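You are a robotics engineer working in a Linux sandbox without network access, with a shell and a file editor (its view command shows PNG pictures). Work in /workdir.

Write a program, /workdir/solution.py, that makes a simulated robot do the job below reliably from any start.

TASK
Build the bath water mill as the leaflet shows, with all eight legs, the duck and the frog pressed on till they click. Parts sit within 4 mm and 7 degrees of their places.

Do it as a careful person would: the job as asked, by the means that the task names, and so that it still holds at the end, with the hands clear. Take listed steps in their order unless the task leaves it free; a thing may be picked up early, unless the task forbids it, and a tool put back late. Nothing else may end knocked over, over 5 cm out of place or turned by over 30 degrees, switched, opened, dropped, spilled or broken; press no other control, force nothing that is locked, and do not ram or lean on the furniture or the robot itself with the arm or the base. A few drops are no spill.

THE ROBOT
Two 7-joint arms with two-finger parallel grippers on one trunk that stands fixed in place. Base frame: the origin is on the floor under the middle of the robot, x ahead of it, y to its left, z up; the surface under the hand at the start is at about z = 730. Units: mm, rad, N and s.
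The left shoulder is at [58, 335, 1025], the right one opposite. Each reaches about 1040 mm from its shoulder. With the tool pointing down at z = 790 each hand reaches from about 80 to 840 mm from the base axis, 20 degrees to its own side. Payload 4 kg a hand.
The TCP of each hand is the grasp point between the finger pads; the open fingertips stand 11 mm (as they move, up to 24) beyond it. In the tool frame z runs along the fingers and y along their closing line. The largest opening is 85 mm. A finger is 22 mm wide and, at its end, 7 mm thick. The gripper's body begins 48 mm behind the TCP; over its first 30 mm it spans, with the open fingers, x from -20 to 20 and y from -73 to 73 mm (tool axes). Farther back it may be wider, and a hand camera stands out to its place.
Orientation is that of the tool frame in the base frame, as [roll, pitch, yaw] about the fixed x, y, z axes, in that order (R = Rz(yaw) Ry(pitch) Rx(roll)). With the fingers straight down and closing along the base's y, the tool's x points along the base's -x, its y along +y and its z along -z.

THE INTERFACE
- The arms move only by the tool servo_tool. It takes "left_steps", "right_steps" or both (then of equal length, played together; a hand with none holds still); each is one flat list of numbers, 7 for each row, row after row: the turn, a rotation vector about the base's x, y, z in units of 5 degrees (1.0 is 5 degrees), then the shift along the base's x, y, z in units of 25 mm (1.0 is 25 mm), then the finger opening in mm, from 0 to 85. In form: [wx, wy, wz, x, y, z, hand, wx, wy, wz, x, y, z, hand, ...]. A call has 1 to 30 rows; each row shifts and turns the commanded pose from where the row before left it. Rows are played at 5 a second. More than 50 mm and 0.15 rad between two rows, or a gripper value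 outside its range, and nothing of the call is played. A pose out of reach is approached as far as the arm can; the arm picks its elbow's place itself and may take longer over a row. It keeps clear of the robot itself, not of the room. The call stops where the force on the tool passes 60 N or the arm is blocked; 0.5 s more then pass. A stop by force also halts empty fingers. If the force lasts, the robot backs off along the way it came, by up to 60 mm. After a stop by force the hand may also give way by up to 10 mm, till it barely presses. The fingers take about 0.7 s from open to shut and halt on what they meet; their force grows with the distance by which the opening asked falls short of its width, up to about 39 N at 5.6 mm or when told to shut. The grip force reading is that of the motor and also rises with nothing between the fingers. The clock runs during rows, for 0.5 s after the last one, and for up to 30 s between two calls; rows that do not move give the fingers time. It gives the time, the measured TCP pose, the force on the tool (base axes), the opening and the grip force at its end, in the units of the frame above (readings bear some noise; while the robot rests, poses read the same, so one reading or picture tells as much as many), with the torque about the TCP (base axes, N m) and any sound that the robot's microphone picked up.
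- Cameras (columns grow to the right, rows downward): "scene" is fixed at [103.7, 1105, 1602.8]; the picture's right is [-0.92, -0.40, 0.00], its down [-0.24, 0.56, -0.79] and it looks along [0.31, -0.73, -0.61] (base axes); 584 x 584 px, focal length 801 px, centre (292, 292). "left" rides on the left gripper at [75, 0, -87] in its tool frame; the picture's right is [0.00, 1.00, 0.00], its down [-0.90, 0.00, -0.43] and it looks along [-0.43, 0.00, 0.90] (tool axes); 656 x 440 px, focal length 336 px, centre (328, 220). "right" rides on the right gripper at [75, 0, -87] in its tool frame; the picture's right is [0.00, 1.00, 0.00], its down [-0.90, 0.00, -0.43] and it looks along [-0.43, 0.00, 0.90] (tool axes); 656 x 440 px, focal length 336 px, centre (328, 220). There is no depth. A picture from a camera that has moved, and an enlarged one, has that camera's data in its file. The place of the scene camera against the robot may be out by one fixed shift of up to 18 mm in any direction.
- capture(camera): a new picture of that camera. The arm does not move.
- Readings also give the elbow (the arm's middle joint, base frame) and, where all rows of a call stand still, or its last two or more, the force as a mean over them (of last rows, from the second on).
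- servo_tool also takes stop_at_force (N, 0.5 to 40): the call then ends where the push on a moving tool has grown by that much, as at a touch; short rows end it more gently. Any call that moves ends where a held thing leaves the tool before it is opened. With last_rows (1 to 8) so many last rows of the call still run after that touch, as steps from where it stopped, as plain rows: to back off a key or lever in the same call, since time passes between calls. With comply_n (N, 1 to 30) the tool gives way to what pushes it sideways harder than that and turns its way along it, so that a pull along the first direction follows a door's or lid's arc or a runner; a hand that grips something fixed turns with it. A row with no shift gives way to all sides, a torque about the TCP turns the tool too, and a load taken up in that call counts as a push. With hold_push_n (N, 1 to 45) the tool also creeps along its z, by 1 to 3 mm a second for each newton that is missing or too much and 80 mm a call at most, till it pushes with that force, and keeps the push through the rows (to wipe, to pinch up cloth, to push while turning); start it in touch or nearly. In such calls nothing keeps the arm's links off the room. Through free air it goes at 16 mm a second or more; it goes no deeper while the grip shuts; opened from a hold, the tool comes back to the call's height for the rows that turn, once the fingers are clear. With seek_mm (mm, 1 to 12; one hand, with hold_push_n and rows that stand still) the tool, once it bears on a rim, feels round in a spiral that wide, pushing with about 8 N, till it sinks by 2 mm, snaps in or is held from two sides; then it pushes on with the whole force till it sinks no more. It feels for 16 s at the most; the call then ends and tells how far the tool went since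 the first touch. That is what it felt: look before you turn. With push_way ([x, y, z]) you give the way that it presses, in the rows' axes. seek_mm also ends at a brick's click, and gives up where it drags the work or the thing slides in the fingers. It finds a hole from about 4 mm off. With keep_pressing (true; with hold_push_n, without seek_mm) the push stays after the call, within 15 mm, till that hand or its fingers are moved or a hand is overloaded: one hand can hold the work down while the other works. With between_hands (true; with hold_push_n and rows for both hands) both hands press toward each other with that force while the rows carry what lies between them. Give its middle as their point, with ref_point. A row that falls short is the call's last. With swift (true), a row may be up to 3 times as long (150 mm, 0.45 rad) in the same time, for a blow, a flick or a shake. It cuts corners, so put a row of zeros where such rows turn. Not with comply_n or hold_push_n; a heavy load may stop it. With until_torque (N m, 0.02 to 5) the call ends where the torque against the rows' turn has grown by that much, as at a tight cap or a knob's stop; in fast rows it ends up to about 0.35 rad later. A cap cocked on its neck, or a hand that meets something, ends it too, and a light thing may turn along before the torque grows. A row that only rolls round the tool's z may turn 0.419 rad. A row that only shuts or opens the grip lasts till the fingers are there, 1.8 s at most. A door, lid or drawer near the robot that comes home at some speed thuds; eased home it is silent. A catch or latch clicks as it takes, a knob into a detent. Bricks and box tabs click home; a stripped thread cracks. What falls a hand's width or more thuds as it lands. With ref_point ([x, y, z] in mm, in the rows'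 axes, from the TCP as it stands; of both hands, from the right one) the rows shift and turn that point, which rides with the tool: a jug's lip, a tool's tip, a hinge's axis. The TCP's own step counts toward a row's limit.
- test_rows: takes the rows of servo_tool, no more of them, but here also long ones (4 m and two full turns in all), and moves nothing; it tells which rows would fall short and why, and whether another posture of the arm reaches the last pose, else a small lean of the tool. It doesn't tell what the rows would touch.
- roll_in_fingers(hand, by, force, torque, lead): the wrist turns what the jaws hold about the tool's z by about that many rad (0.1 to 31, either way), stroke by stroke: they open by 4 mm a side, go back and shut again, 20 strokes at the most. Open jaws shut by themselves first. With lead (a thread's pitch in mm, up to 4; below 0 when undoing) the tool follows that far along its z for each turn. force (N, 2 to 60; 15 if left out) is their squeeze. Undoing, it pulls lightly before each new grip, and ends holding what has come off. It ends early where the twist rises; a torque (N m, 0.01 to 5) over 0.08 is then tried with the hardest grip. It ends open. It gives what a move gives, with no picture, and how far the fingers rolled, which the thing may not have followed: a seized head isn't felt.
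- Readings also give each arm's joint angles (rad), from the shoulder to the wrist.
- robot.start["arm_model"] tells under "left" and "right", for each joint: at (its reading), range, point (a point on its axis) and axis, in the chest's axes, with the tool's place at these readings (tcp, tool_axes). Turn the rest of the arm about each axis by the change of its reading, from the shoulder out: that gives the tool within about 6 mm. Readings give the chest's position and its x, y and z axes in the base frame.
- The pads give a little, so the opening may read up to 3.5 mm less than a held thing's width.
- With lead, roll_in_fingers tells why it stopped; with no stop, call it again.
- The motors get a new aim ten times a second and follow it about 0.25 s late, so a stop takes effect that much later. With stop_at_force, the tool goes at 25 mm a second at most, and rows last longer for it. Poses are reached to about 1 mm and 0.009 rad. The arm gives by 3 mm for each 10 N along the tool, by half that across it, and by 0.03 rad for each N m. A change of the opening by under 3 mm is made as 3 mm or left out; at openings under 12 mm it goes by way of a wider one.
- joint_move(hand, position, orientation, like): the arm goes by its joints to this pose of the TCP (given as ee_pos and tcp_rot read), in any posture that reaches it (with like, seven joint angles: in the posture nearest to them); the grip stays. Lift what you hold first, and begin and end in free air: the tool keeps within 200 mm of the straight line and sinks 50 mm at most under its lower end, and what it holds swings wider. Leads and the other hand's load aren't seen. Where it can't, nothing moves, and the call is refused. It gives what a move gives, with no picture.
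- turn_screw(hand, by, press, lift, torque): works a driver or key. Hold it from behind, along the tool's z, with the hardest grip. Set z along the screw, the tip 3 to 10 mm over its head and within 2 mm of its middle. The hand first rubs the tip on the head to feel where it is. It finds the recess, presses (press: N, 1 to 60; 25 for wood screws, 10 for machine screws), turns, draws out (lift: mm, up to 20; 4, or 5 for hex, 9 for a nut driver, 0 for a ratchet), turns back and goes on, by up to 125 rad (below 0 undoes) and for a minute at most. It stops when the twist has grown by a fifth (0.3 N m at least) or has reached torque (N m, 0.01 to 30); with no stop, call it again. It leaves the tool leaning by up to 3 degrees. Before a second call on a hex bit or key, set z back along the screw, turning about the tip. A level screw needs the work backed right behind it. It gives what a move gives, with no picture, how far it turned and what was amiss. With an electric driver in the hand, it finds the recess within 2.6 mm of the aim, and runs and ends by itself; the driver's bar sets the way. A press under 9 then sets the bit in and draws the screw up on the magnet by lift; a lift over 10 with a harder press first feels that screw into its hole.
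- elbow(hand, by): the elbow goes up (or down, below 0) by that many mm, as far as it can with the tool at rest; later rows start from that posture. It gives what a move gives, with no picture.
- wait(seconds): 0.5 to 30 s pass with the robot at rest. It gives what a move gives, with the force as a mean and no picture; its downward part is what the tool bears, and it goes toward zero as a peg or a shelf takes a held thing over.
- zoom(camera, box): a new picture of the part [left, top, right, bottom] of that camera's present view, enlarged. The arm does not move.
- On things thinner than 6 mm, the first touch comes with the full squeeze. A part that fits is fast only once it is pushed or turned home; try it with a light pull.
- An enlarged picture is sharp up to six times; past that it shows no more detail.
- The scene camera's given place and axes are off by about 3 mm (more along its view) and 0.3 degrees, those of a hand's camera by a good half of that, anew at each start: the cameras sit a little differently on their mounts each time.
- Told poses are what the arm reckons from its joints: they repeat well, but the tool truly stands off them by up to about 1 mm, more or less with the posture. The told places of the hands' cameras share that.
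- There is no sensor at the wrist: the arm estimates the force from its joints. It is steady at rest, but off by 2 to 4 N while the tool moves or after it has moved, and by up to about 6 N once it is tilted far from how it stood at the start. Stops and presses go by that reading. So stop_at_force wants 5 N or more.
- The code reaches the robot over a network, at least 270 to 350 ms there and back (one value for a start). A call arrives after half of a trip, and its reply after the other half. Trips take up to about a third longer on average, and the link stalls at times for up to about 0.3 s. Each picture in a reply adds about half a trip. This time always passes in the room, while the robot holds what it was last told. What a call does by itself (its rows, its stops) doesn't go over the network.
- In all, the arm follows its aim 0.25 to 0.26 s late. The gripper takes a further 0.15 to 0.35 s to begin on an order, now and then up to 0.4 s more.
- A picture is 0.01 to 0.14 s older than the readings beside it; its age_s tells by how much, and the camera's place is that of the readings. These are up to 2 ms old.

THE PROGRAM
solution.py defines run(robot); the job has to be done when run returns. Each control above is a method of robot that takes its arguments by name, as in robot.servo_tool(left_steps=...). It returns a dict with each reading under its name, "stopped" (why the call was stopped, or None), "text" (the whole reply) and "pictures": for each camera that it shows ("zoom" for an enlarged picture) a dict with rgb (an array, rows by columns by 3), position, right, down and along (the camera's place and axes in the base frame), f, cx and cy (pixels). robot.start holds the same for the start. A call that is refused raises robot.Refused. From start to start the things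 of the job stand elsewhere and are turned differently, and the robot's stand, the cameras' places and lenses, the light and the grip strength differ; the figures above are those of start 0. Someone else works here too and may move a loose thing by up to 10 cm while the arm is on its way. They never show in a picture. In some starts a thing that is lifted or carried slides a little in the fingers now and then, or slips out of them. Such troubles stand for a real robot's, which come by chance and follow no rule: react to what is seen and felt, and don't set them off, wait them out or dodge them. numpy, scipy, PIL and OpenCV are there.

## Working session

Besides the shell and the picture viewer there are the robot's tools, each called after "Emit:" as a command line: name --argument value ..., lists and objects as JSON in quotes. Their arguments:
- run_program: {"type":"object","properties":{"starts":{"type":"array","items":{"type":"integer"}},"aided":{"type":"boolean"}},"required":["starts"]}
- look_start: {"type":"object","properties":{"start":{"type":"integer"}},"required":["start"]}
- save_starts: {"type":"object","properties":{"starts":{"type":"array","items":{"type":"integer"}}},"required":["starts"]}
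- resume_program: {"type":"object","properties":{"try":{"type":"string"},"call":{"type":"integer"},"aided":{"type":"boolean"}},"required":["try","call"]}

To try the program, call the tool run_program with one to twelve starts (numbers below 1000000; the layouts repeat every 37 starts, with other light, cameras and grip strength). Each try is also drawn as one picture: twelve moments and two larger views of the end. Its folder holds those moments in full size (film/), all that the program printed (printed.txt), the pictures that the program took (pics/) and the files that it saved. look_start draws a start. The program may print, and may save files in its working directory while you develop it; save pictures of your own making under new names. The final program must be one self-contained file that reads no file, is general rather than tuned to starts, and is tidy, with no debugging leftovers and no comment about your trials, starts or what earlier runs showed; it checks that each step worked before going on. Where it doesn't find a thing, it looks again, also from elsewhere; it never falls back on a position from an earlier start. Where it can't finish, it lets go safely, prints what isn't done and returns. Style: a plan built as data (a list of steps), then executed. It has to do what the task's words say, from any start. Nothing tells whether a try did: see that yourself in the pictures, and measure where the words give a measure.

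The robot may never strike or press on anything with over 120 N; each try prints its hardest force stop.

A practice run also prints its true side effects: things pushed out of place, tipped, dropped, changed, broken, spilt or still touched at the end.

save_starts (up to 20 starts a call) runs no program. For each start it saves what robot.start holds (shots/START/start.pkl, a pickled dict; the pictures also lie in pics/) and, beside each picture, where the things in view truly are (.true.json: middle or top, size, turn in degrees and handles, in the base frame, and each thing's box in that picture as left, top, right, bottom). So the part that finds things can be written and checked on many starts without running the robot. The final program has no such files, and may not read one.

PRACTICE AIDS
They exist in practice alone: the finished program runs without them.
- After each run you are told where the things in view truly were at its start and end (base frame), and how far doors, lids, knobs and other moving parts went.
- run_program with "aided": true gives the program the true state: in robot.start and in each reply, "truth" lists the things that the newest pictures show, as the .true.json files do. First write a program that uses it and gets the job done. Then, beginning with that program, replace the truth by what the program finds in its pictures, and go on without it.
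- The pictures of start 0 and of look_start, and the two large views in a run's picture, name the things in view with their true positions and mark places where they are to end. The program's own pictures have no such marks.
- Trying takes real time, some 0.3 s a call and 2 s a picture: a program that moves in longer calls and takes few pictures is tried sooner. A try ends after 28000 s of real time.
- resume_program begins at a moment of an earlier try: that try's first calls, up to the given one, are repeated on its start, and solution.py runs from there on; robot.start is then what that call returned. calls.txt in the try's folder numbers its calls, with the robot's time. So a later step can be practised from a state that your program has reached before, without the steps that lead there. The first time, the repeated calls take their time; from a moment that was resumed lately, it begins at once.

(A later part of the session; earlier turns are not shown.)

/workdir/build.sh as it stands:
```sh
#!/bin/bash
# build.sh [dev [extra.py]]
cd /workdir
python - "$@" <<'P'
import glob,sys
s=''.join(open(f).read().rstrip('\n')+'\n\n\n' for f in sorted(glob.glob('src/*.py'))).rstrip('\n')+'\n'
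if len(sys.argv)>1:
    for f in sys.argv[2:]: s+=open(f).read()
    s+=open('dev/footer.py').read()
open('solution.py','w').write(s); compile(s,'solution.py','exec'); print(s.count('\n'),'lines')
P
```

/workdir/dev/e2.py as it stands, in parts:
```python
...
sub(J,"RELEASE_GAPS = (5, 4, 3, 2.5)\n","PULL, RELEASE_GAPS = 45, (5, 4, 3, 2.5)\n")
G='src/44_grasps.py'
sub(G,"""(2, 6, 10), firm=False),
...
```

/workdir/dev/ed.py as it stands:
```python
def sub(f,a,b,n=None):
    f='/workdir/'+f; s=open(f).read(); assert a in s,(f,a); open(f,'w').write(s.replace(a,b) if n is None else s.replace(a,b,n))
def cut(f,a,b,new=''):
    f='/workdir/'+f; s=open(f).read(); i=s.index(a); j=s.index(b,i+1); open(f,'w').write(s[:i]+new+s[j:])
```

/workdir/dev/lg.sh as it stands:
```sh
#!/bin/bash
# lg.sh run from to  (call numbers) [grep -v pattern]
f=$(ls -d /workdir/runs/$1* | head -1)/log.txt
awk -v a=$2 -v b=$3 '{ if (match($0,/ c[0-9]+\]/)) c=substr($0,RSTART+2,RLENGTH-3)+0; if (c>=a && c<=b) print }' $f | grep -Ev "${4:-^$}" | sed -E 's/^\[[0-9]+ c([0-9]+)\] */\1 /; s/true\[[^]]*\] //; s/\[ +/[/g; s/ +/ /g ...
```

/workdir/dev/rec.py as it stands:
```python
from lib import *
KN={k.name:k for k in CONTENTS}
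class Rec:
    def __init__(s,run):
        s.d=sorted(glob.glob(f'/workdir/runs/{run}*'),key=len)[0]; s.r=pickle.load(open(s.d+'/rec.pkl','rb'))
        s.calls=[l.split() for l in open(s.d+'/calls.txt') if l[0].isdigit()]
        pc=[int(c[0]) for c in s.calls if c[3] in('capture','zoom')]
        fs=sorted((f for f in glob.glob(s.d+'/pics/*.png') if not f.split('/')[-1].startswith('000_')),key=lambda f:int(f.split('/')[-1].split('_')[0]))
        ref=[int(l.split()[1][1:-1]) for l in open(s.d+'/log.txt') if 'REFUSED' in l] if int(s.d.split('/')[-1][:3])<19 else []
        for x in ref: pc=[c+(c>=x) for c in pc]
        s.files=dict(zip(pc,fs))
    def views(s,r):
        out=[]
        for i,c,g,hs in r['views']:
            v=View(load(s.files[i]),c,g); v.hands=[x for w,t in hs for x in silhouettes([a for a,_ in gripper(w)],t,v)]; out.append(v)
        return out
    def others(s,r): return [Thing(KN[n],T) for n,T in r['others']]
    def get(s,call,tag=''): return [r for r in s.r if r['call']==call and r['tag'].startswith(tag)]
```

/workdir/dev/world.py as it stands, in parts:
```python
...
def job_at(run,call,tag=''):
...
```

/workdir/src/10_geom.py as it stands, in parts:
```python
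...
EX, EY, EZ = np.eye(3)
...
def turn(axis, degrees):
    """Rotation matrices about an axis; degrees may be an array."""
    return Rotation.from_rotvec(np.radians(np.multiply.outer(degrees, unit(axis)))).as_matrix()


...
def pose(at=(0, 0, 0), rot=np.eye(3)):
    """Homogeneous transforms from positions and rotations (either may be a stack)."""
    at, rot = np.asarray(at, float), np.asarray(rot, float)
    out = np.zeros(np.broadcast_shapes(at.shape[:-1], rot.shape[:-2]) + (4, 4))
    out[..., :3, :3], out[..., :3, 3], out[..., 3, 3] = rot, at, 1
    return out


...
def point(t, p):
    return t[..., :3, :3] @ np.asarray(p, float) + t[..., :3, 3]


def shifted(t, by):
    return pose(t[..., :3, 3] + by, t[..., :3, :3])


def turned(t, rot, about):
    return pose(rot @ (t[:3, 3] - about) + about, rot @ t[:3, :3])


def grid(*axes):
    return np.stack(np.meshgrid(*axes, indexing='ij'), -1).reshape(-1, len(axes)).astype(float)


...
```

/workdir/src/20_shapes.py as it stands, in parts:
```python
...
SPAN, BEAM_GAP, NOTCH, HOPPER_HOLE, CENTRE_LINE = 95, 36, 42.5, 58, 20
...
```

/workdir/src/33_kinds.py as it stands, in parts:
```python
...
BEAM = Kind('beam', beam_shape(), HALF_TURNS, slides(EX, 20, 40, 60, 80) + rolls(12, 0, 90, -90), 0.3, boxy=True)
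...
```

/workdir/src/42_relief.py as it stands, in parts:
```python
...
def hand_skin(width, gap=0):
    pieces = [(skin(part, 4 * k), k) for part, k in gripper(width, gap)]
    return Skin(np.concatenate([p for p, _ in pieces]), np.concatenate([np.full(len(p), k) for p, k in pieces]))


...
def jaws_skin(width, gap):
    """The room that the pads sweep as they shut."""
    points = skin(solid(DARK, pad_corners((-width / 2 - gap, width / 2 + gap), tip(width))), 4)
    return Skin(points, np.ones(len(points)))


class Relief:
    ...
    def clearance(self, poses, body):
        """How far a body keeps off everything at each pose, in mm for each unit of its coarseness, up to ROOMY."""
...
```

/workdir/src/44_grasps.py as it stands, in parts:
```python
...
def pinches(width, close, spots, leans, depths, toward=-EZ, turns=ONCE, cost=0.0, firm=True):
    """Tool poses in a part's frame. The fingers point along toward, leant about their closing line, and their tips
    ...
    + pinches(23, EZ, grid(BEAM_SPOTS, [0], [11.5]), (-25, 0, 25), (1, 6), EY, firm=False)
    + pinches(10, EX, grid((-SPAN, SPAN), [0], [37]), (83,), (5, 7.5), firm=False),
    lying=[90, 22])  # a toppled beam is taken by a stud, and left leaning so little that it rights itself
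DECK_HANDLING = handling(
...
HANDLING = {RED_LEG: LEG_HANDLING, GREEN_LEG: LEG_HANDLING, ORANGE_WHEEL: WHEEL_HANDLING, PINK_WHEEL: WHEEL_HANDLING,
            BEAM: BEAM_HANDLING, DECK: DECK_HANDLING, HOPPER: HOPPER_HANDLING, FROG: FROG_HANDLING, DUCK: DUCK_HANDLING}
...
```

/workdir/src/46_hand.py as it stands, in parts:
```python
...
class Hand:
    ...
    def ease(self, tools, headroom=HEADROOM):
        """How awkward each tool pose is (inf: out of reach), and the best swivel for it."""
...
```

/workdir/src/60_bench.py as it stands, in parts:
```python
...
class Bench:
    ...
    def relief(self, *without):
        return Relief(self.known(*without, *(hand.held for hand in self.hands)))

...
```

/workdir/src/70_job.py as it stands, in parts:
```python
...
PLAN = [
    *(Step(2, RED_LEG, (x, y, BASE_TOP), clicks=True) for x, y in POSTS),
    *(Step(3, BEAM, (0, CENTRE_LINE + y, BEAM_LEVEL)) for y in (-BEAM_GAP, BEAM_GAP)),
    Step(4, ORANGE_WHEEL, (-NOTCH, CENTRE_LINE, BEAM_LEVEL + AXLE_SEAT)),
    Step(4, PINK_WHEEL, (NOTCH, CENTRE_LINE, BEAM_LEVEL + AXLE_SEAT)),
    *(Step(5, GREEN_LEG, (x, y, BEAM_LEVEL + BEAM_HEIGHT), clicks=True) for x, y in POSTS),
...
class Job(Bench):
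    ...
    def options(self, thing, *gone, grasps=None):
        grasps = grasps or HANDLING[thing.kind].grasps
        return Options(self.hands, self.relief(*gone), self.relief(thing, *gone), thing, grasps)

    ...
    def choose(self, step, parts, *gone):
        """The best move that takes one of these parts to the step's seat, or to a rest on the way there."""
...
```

```bash
cd /workdir; for s in 5 8 10; do echo "== $s"; W=150 dev/lg.sh 039_start$s 0 2000 "STOCK|watch|via|thud|confirm|measure|inspect-refine (green|red|frog|duck)|let go|touch row|Not done|press|REFUSED" | sed -E 's/MOVE red leg: //; s/mv=\[[^]]*\] //; s/cost/c/' | grep -B1 -A3 RIGHT | grep -v "^--" ; done | cut -c1-120 | awk '!/TOPPLE|RIGHT/' | head -70; cat dev/world.py
```

```text
== 5
269 inspect-refine beam 0.84/539 turn=6 z=[-0.86, -0.5, 0.11] d=[-0.7 1.1 0.3] tilt=90 yaw=120.0
269 right beam at [750.3 -309.9 741.3] z0.1 c 13.6 w23 gap 10.0 tilt 6 lean 90 rest ([623.0, 70.0, 741.0], 0.0)
278 shut 24.4 F [1.5 -1.9 -0.7]
288 ! right servo_tool touch row 14 [635.1 2.4 760.1] [0.9 -2 2 ]
305 inspect-refine beam 0.87/524 turn=5 z=[1.0, 0.01, 0.08] d=[0.5 0.3 0.2] tilt=87 yaw=-89.0
305 left beam at [638.5 68.3 741.2] z0.1 c 12.4 w23 gap 10.0 tilt 5 lean 90 rest ([657.0, 70.0, 741.0], 0.0)
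314 shut 24.1 F [3.2 0.8 -1 ]
323 ! left servo_tool touch row 13 [646 71.9 759.6] [2.2 0.8 0 ]
335 inspect-refine beam 0.79/546 turn=6 z=[-0.99, 0.0, 0.1] d=[-0.5 -0.1 0.7] tilt=87 yaw=90.0
335 left beam at [639.5 69.9 741.7] z0.1 c 12.6 w23 gap 10.0 tilt 6 lean 90 rest ([657.0, 70.0, 741.0], 0.0)
344 shut 24.1 F [0.8 1.1 2.2]
352 ! left servo_tool touch row 14 [646.1 68.1 759.9] [2.2 0.1 1.9]
364 inspect-refine beam 0.90/535 turn=6 z=[-1.0, -0.0, 0.1] d=[0.2 0.5 0.2] tilt=87 yaw=90.0
364 left beam at [641.2 69.5 741.2] z0.1 c 12.9 w23 gap 7.0 tilt 6 lean 90 rest ([687.0, 280.0, 741.0], 0.0)
373 shut 24.4 F [1.7 1.2 -0.5]
381 ! left servo_tool touch row 15 [676.2 262.4 759.6] [3.4 -1.6 0.9]
393 inspect-refine beam 0.79/543 turn=6 z=[-1.0, 0.0, 0.09] d=[-0.7 0.7 0.7] tilt=87 yaw=90.0
393 left beam at [670.3 279.7 741.7] z0.1 c 8.0 w10 gap 10.0 tilt 2 lean 83 rest ([597.0, 486.0, 734.0], 0.9)
Step 2: the beam has moved.
Stopped: enough.
== 8
68 inspect-refine beam 0.80/498 turn=3 z=[-0.5, -0.87, -0.04] d=[0.1 -1 -0.5] tilt=90 yaw=150.0
68 left beam at [491.1 -1 739.5] z-0.0 c 8.7 w10 gap 10.0 tilt 10 lean 83 rest ([493.0, 6.0, 734.0], 0.9)
78 shut 10.0 F [0.5 0 1.1]
88 ! left servo_tool touch row 14 [413.2 56.9 778.5] [-2.5 -0.5 2.3]
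163 inspect-refine beam 0.79/501 turn=3 z=[0.92, 0.12, -0.37] d=[0.4 -0.5 -0.1] tilt=108 yaw=-82.0
Step 2: no move.
170 inspect-refine beam 0.80/500 turn=0 z=[0.92, 0.12, -0.36] d=[0.5 -0.6 0.1] tilt=108 yaw=-82.0
Step 2: no move.
177 inspect-refine beam 0.80/499 turn=0 z=[0.92, 0.12, -0.37] d=[0.6 -0.5 0 ] tilt=108 yaw=-82.0
Step 2: no move.
184 inspect-refine beam 0.80/500 turn=0 z=[0.92, 0.12, -0.37] d=[0.6 -0.4 -0.1] tilt=108 yaw=-82.0
Step 2: no move.
191 inspect-refine beam 0.80/500 turn=0 z=[0.92, 0.12, -0.36] d=[0.6 -0.3 0.3] tilt=108 yaw=-82.0
Step 2: no move.
198 inspect-refine beam 0.79/500 turn=1 z=[0.92, 0.12, -0.37] d=[0.5 -0.5 0 ] tilt=108 yaw=-82.0
Step 2: no move.
205 inspect-refine beam 0.81/500 turn=0 z=[0.92, 0.12, -0.37] d=[0.4 -0.5 -0 ] tilt=108 yaw=-82.0
Step 2: no move.
Stopped: enough.
209 END real 357
== 10
74 inspect-refine beam 0.88/537 turn=6 z=[-0.86, -0.5, 0.11] d=[0.1 -0.8 -0.2] tilt=87 yaw=120.0
74 right beam at [711.1 -290.8 740.8] z0.1 c 13.6 w23 gap 10.0 tilt 6 lean 90 rest ([701.0, -305.0, 741.0], 0.0)
83 shut 24.1 F [-0.7 -0.2 0.2]
92 ! right servo_tool touch row 15 [706.5 -292.1 764.2] [0.4 0 1.1]
105 inspect-refine beam 0.78/541 turn=4 z=[0.5, 0.86, -0.06] d=[-2.2 -1.4 0.9] tilt=87 yaw=-30.0
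105 right beam at [706.8 -289.4 741.9] z-0.1 c 12.6 w23 gap 10.0 tilt 4 lean 90 rest ([701.0, -305.0, 741.0], 0.0)
115 shut 25.2 F [0.4 0 0.6]
135 inspect-refine beam 0.84/515 turn=3 z=[0.5, 0.86, 0.04] d=[0.1 0.3 0.3] tilt=87 yaw=-30.0
135 right beam at [712.1 -291.7 741.3] z0.0 c 8.6 w10 gap 7.0 tilt 4 lean 83 rest ([720.0, 344.0, 734.0], 0.9)
144 shut 9.9 F [-0.1 0.6 1.6]
172 inspect-refine beam 0.77/520 turn=0 z=[0.0, -0.0, 1.0] d=[-0.7 -1.1 1.1] tilt=0 yaw=-88.0
239 inspect-refine beam 0.87/507 turn=6 z=[-0.86, -0.5, 0.11] d=[-0.3 -0.5 -0.7] tilt=87 yaw=120.0
239 right beam at [710.7 -289.5 740.3] z0.1 c 13.6 w23 gap 10.0 tilt 6 lean 90 rest ([725.0, -281.0, 741.0], 0.0)
248 shut 24.4 F [-0.2 -0.4 0.6]
268 inspect-refine beam 0.80/541 turn=7 z=[-0.86, -0.5, 0.11] d=[0.1 -1.6 -0.4] tilt=87 yaw=120.0
268 right beam at [711.1 -291.6 740.6] z0.1 c 13.6 w23 gap 10.0 tilt 6 lean 90 rest ([725.0, -281.0, 741.0], 0.0)
278 shut 24.4 F [0.2 0.3 0.4]
298 inspect-refine beam 0.87/523 turn=5 z=[-0.87, -0.49, 0.08] d=[-0.7 -2.4 -0.3] tilt=90 yaw=119.0
298 right beam at [709.3 -289.4 740.7] z0.1 c 13.6 w23 gap 10.0 tilt 25 lean 90 rest ([471.0, 245.0, 749.0], 0.0)
308 shut 24.4 F [0.5 -1.1 1.5]
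335 inspect-refine beam 0.86/513 turn=1 z=[0.5, -0.87, 0.02] d=[-0.3 -1.1 0.1] tilt=90 yaw=-150.0
335 right beam at [478.7 229.9 749.1] z0.0 c 8.6 w10 gap 10.0 tilt 6 lean 83 rest ([474.0, 233.0, 742.0], 0.9)
350 shut 9.9 F [0.9 1.3 -0.9]
Stopped: enough.
import os
from rec import *
class FR:
    Refused=ValueError
    def __init__(s,n): s.start=pickle.load(open(f'/workdir/shots/{n}/start.pkl','rb'))
def job_at(run,call,tag=''):
    R=Rec(run); n=int(R.d.split('start')[1])%37; r=R.get(call,tag)[-1]; b=Job(FR(n),PLAN)
    for name,T in r['others']+[(r['kind'],r['pose'])]:
        t=next(t for t in b.things if t.kind.name==name and t.pose is None); t.pose=T
    b.me=t
    for st in PLAN:
        for t in b.loose():
            if t.kind is st.kind and apart(b.seat(st),t.pose)[0]<4: t.step=st; break
    f=f'/workdir/tmp/world{n}.pkl'
    b.table=solid(WOOD,r['table'] if r.get('table') is not None else pickle.load(open(f,'rb'))[1]); b.choose_posts()
    for h in b.hands: place(h,h.post)
    return b
def place(h,T):
    c,s=h.ease(T[None],0); q,_,e=h.chain.postures(T[None]); s=s[0]
    h.readings.update({f'{h.side}_ee_pos':T[:3,3],f'{h.side}_tcp_rot':Rotation.from_matrix(T[:3,:3]).as_euler('xyz'),f'{h.side}_joint angles':q[0,s],f'{h.side}_elbow':e[0,s]})
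```

```bash
cd /workdir/dev; cat rec.py | head -20; cat > t1.py <<'E'
from world import *
import sys
np.set_printoptions(suppress=True,precision=1,linewidth=200)
for run,call in (('039_start8',170),('039_start1',295),('039_start10',268),('039_start5',364),('039_start2',281),('039_start4',170)):
    b=job_at(run,call,'inspectbea'); t=b.me; o=b.options(t); G=HANDLING[BEAM].grasps
    print(run,t.middle,t.pose[:3,2].round(2).tolist())
    for w in (10,18,23):
        m=G.width==w; print('  w',w,o.picks[:,0,m].min(1))
    m=np.flatnonzero(G.width==10); T=(t.pose@BEAM.twins[:,None]@G.pose[m]).reshape(-1,4,4); T=T[T[:,2,2]<0]
    print('   clear',o.relief.clearance(T,hand_skin(10,10)),o.without.clearance(T,hand_skin(10,10)),o.without.clearance(T,jaws_skin(10,10)))
    print('   ease',[h.ease(T)[0] for h in b.hands])
E
python3 t1.py
```

```text
from lib import *
KN={k.name:k for k in CONTENTS}
class Rec:
    def __init__(s,run):
        s.d=sorted(glob.glob(f'/workdir/runs/{run}*'),key=len)[0]; s.r=pickle.load(open(s.d+'/rec.pkl','rb'))
        s.calls=[l.split() for l in open(s.d+'/calls.txt') if l[0].isdigit()]
        pc=[int(c[0]) for c in s.calls if c[3] in('capture','zoom')]
        fs=sorted((f for f in glob.glob(s.d+'/pics/*.png') if not f.split('/')[-1].startswith('000_')),key=lambda f:int(f.split('/')[-1].split('_')[0]))
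        ref=[int(l.split()[1][1:-1]) for l in open(s.d+'/log.txt') if 'REFUSED' in l] if int(s.d.split('/')[-1][:3])<19 else []
        for x in ref: pc=[c+(c>=x) for c in pc]
        s.files=dict(zip(pc,fs))
    def views(s,r):
        out=[]
        for i,c,g,hs in r['views']:
            v=View(load(s.files[i]),c,g); v.hands=[x for w,t in hs for x in silhouettes([a for a,_ in gripper(w)],t,v)]; out.append(v)
        return out
    def others(s,r): return [Thing(KN[n],T) for n,T in r['others']]
    def get(s,call,tag=''): return [r for r in s.r if r['call']==call and r['tag'].startswith(tag)]
039_start8 [781.5 490.4 742.1] [0.92, 0.12, -0.36]
  w 10 [inf inf]
  w 18 [inf inf]
  w 23 [inf inf]
   clear [-24.  -24.  -33.3 -33.3 -23.9 -23.9 -33.3 -33.3] [ -4.9  -4.9  -9.3  -9.3  -6.1  -6.1 -10.5 -10.5] [ -4.9  -4.9  -9.3  -9.3  -6.   -6.  -10.4 -10.4]
   ease [array([inf, inf, inf, inf, inf, inf, inf, inf]), array([inf, inf, inf, inf, inf, inf, inf, inf])]
039_start1 [748.7 129.6 741.7] [-0.99, 0.0, 0.12]
  w 10 [inf inf]
  w 18 [inf inf]
  w 23 [inf inf]
   clear [1. 1. 1. 1. 1. 1. 1. 1.] [4.5 4.5 4.5 4.5 4.5 4.5 4.5 4.5] [4.5 4.5 4.5 4.5 4.5 4.5 4.5 4.5]
   ease [array([inf, inf, inf, inf, 0.1, 0.1, 0.1, 0.1]), array([inf, inf, inf, inf, inf, inf, inf, inf])]
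039_start10 [ 711.1 -291.6  740.6] [-0.86, -0.5, 0.11]
  w 10 [inf inf]
  w 18 [inf inf]
  w 23 [inf 0.9]
   clear [0. 0. 0. 0. 1. 1. 1. 1.] [4.5 4.5 4.5 4.5 4.5 4.5 4.5 4.5] [4.5 4.5 4.5 4.5 4.5 4.5 4.5 4.5]
   ease [array([inf, inf, inf, inf, inf, inf, inf, inf]), array([0.1, 0.1, 0.1, 0.1, 0.3, 0. , 0.3, 0. ])]
039_start5 [641.2  69.5 741.2] [-1.0, -0.0, 0.1]
  w 10 [inf inf]
  w 18 [inf inf]
  w 23 [0.5 0.9]
   clear [ 1.   1.   1.   1.   0.6  0.6 -1.5 -1.5] [ 4.5  4.5  4.5  4.5  0.6  0.6 -1.5 -1.5] [ 4.5  4.5  4.5  4.5  0.7  0.7 -1.5 -1.5]
   ease [array([0., 0., 0., 0., 0., 0., 0., 0.]), array([ 0.,  0.,  0.,  0., inf, inf, inf, inf])]
039_start2 [682.6 257.8 749.4] [-0.99, 0.02, -0.11]
  w 10 [inf inf]
  w 18 [inf inf]
  w 23 [0.3 1.1]
   clear [1. 1. 1. 1. 1. 1. 1. 1.] [4.5 4.5 4.5 4.5 4.5 4.5 4.  4. ] [4.5 4.5 4.5 4.5 4.5 4.5 4.4 4.4]
   ease [array([0., 0., 0., 0., 0., 0., 0., 0.]), array([inf, inf, inf, inf, inf, inf, inf, inf])]
039_start4 [ 670.9 -490.6  741.5] [-0.0, 1.0, -0.0]
  w 10 [inf 1.9]
  w 18 [inf inf]
  w 23 [inf  0.]
   clear [2. 2. 2. 2. 2. 2. 2. 2.] [4.5 4.5 4.5 4.5 4.5 4.5 4.5 4.5] [4.5 4.5 4.5 4.5 4.5 4.5 4.5 4.5]
   ease [array([inf, inf, inf, inf, inf, inf, inf, inf]), array([0. , 0. , 0. , 0. , 0.8, 0.8, 0.7, 0.7])]
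```

```bash
cd /workdir/dev; python3 - <<'E'
from ed import *
sub('src/44_grasps.py',"""    + pinches(10, EX, grid((-SPAN, SPAN), [0], [37]), (83,), (5, 7.5), firm=False),
""","""    + pinches(10, EX, grid((-SPAN, SPAN), [0], [37.6]), (83,), (4.5, 7.5), firm=False)
    + pinches(10, EX, grid((-SPAN, SPAN), [0], [38.8]), (83,), (6,), cost=2, firm=False),
""")
E
cd ..; ./build.sh >/dev/null; cd dev; python3 t1.py | grep -E "^039|w 10|clear" | cut -c1-90
cat > t2.py <<'E'
from world import *
np.set_printoptions(suppress=True,precision=1,linewidth=200)
b=job_at('039_start8',170,'inspectbea'); t=b.me; P=t.pose.copy(); st=[s for s in PLAN if s.kind is BEAM][0]
for dx,dy in ((-150,60),(-300,70),(-100,-300)):
  for yaw in (0,50,100,170):
    t.pose=turned(shifted(P,np.array([dx,dy,0])),turn(EZ,yaw),t.middle*0+point(P,t.shape.middle)+(dx,dy,0)); m=b.choose(st,[t])
    print(t.middle,yaw,m and (round(m.cost,1),m.width,m.hand.side,None if m.rest is None else (m.rest[:3,3],m.rest[2,2].round(1))))
E
python3 t2.py
```

```text
039_start8 [781.5 490.4 742.1] [0.92, 0.12, -0.36]
  w 10 [inf inf]
   clear [-23.2 -23.2 -33.  -33.  -23.  -23.  -33.2 -33.2 -26.3 -26.3  -9.2  -9.2] [ -4.5 
039_start1 [748.7 129.6 741.7] [-0.99, 0.0, 0.12]
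  w 10 [1.9 inf]
   clear [2. 2. 2. 2. 2. 2. 2. 2. 3. 3. 3. 3.] [4.5 4.5 4.5 4.5 4.5 4.5 4.5 4.5 4.5 4.5 4.
039_start10 [ 711.1 -291.6  740.6] [-0.86, -0.5, 0.11]
  w 10 [inf  3.]
   clear [1. 1. 1. 1. 1. 1. 1. 1. 2. 2. 2. 2.] [4.5 4.5 4.5 4.5 4.5 4.5 4.5 4.5 4.5 4.5 4.
039_start5 [641.2  69.5 741.2] [-1.0, -0.0, 0.1]
  w 10 [1.8 1.8]
   clear [ 2.   2.   2.   2.   1.   1.  -1.4 -1.4  3.   3.  -1.  -1. ] [ 4.5  4.5  4.5  4.
039_start2 [682.6 257.8 749.4] [-0.99, 0.02, -0.11]
  w 10 [1.9 inf]
   clear [2. 2. 1. 1. 2. 2. 1. 1. 3. 3. 3. 3.] [4.5 4.5 4.5 4.5 4.5 4.5 3.9 3.9 4.5 4.5 4.
039_start4 [ 670.9 -490.6  741.5] [-0.0, 1.0, -0.0]
  w 10 [inf 0.8]
   clear [3. 3. 3. 3. 3. 3. 3. 3. 4. 4. 4. 4.] [4.5 4.5 4.5 4.5 4.5 4.5 4.5 4.5 4.5 4.5 4.
[631.5 550.4 742.1] 0 None
[631.5 550.4 742.1] 50 (np.float64(14.7), np.int64(23), 'left', (array([695. , 271.3, 749. ]), np.float64(0.0)))
[631.5 550.4 742.1] 100 (np.float64(14.3), np.int64(23), 'left', (array([695. , 271.3, 749. ]), np.float64(0.0)))
[631.5 550.4 742.1] 170 (np.float64(14.7), np.int64(23), 'left', (array([725. , 398.7, 749. ]), np.float64(0.0)))
[481.5 560.4 742.1] 0 (np.float64(14.3), np.int64(23), 'left', (array([695. , 271.3, 749. ]), np.float64(0.0)))
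[481.5 560.4 742.1] 50 (np.float64(14.3), np.int64(23), 'left', (array([695. , 271.3, 749. ]), np.float64(0.0)))
[481.5 560.4 742.1] 100 (np.float64(14.3), np.int64(23), 'left', (array([695. , 271.3, 749. ]), np.float64(0.0)))
[481.5 560.4 742.1] 170 (np.float64(14.4), np.int64(23), 'left', (array([695. , 271.3, 749. ]), np.float64(0.0)))
[681.5 190.4 742.1] 0 None
[681.5 190.4 742.1] 50 (np.float64(16.1), np.int64(23), 'left', (array([695. , 271.3, 749. ]), np.float64(0.0)))
[681.5 190.4 742.1] 100 (np.float64(14.6), np.int64(23), 'left', (array([725. , 398.7, 749. ]), np.float64(0.0)))
[681.5 190.4 742.1] 170 (np.float64(15.2), np.int64(23), 'left', (array([725. , 398.7, 749. ]), np.float64(0.0)))
```

```bash
cd /workdir; cp -r src old/src_ctx11b; ./build.sh dev
```

```text
2231 lines
```

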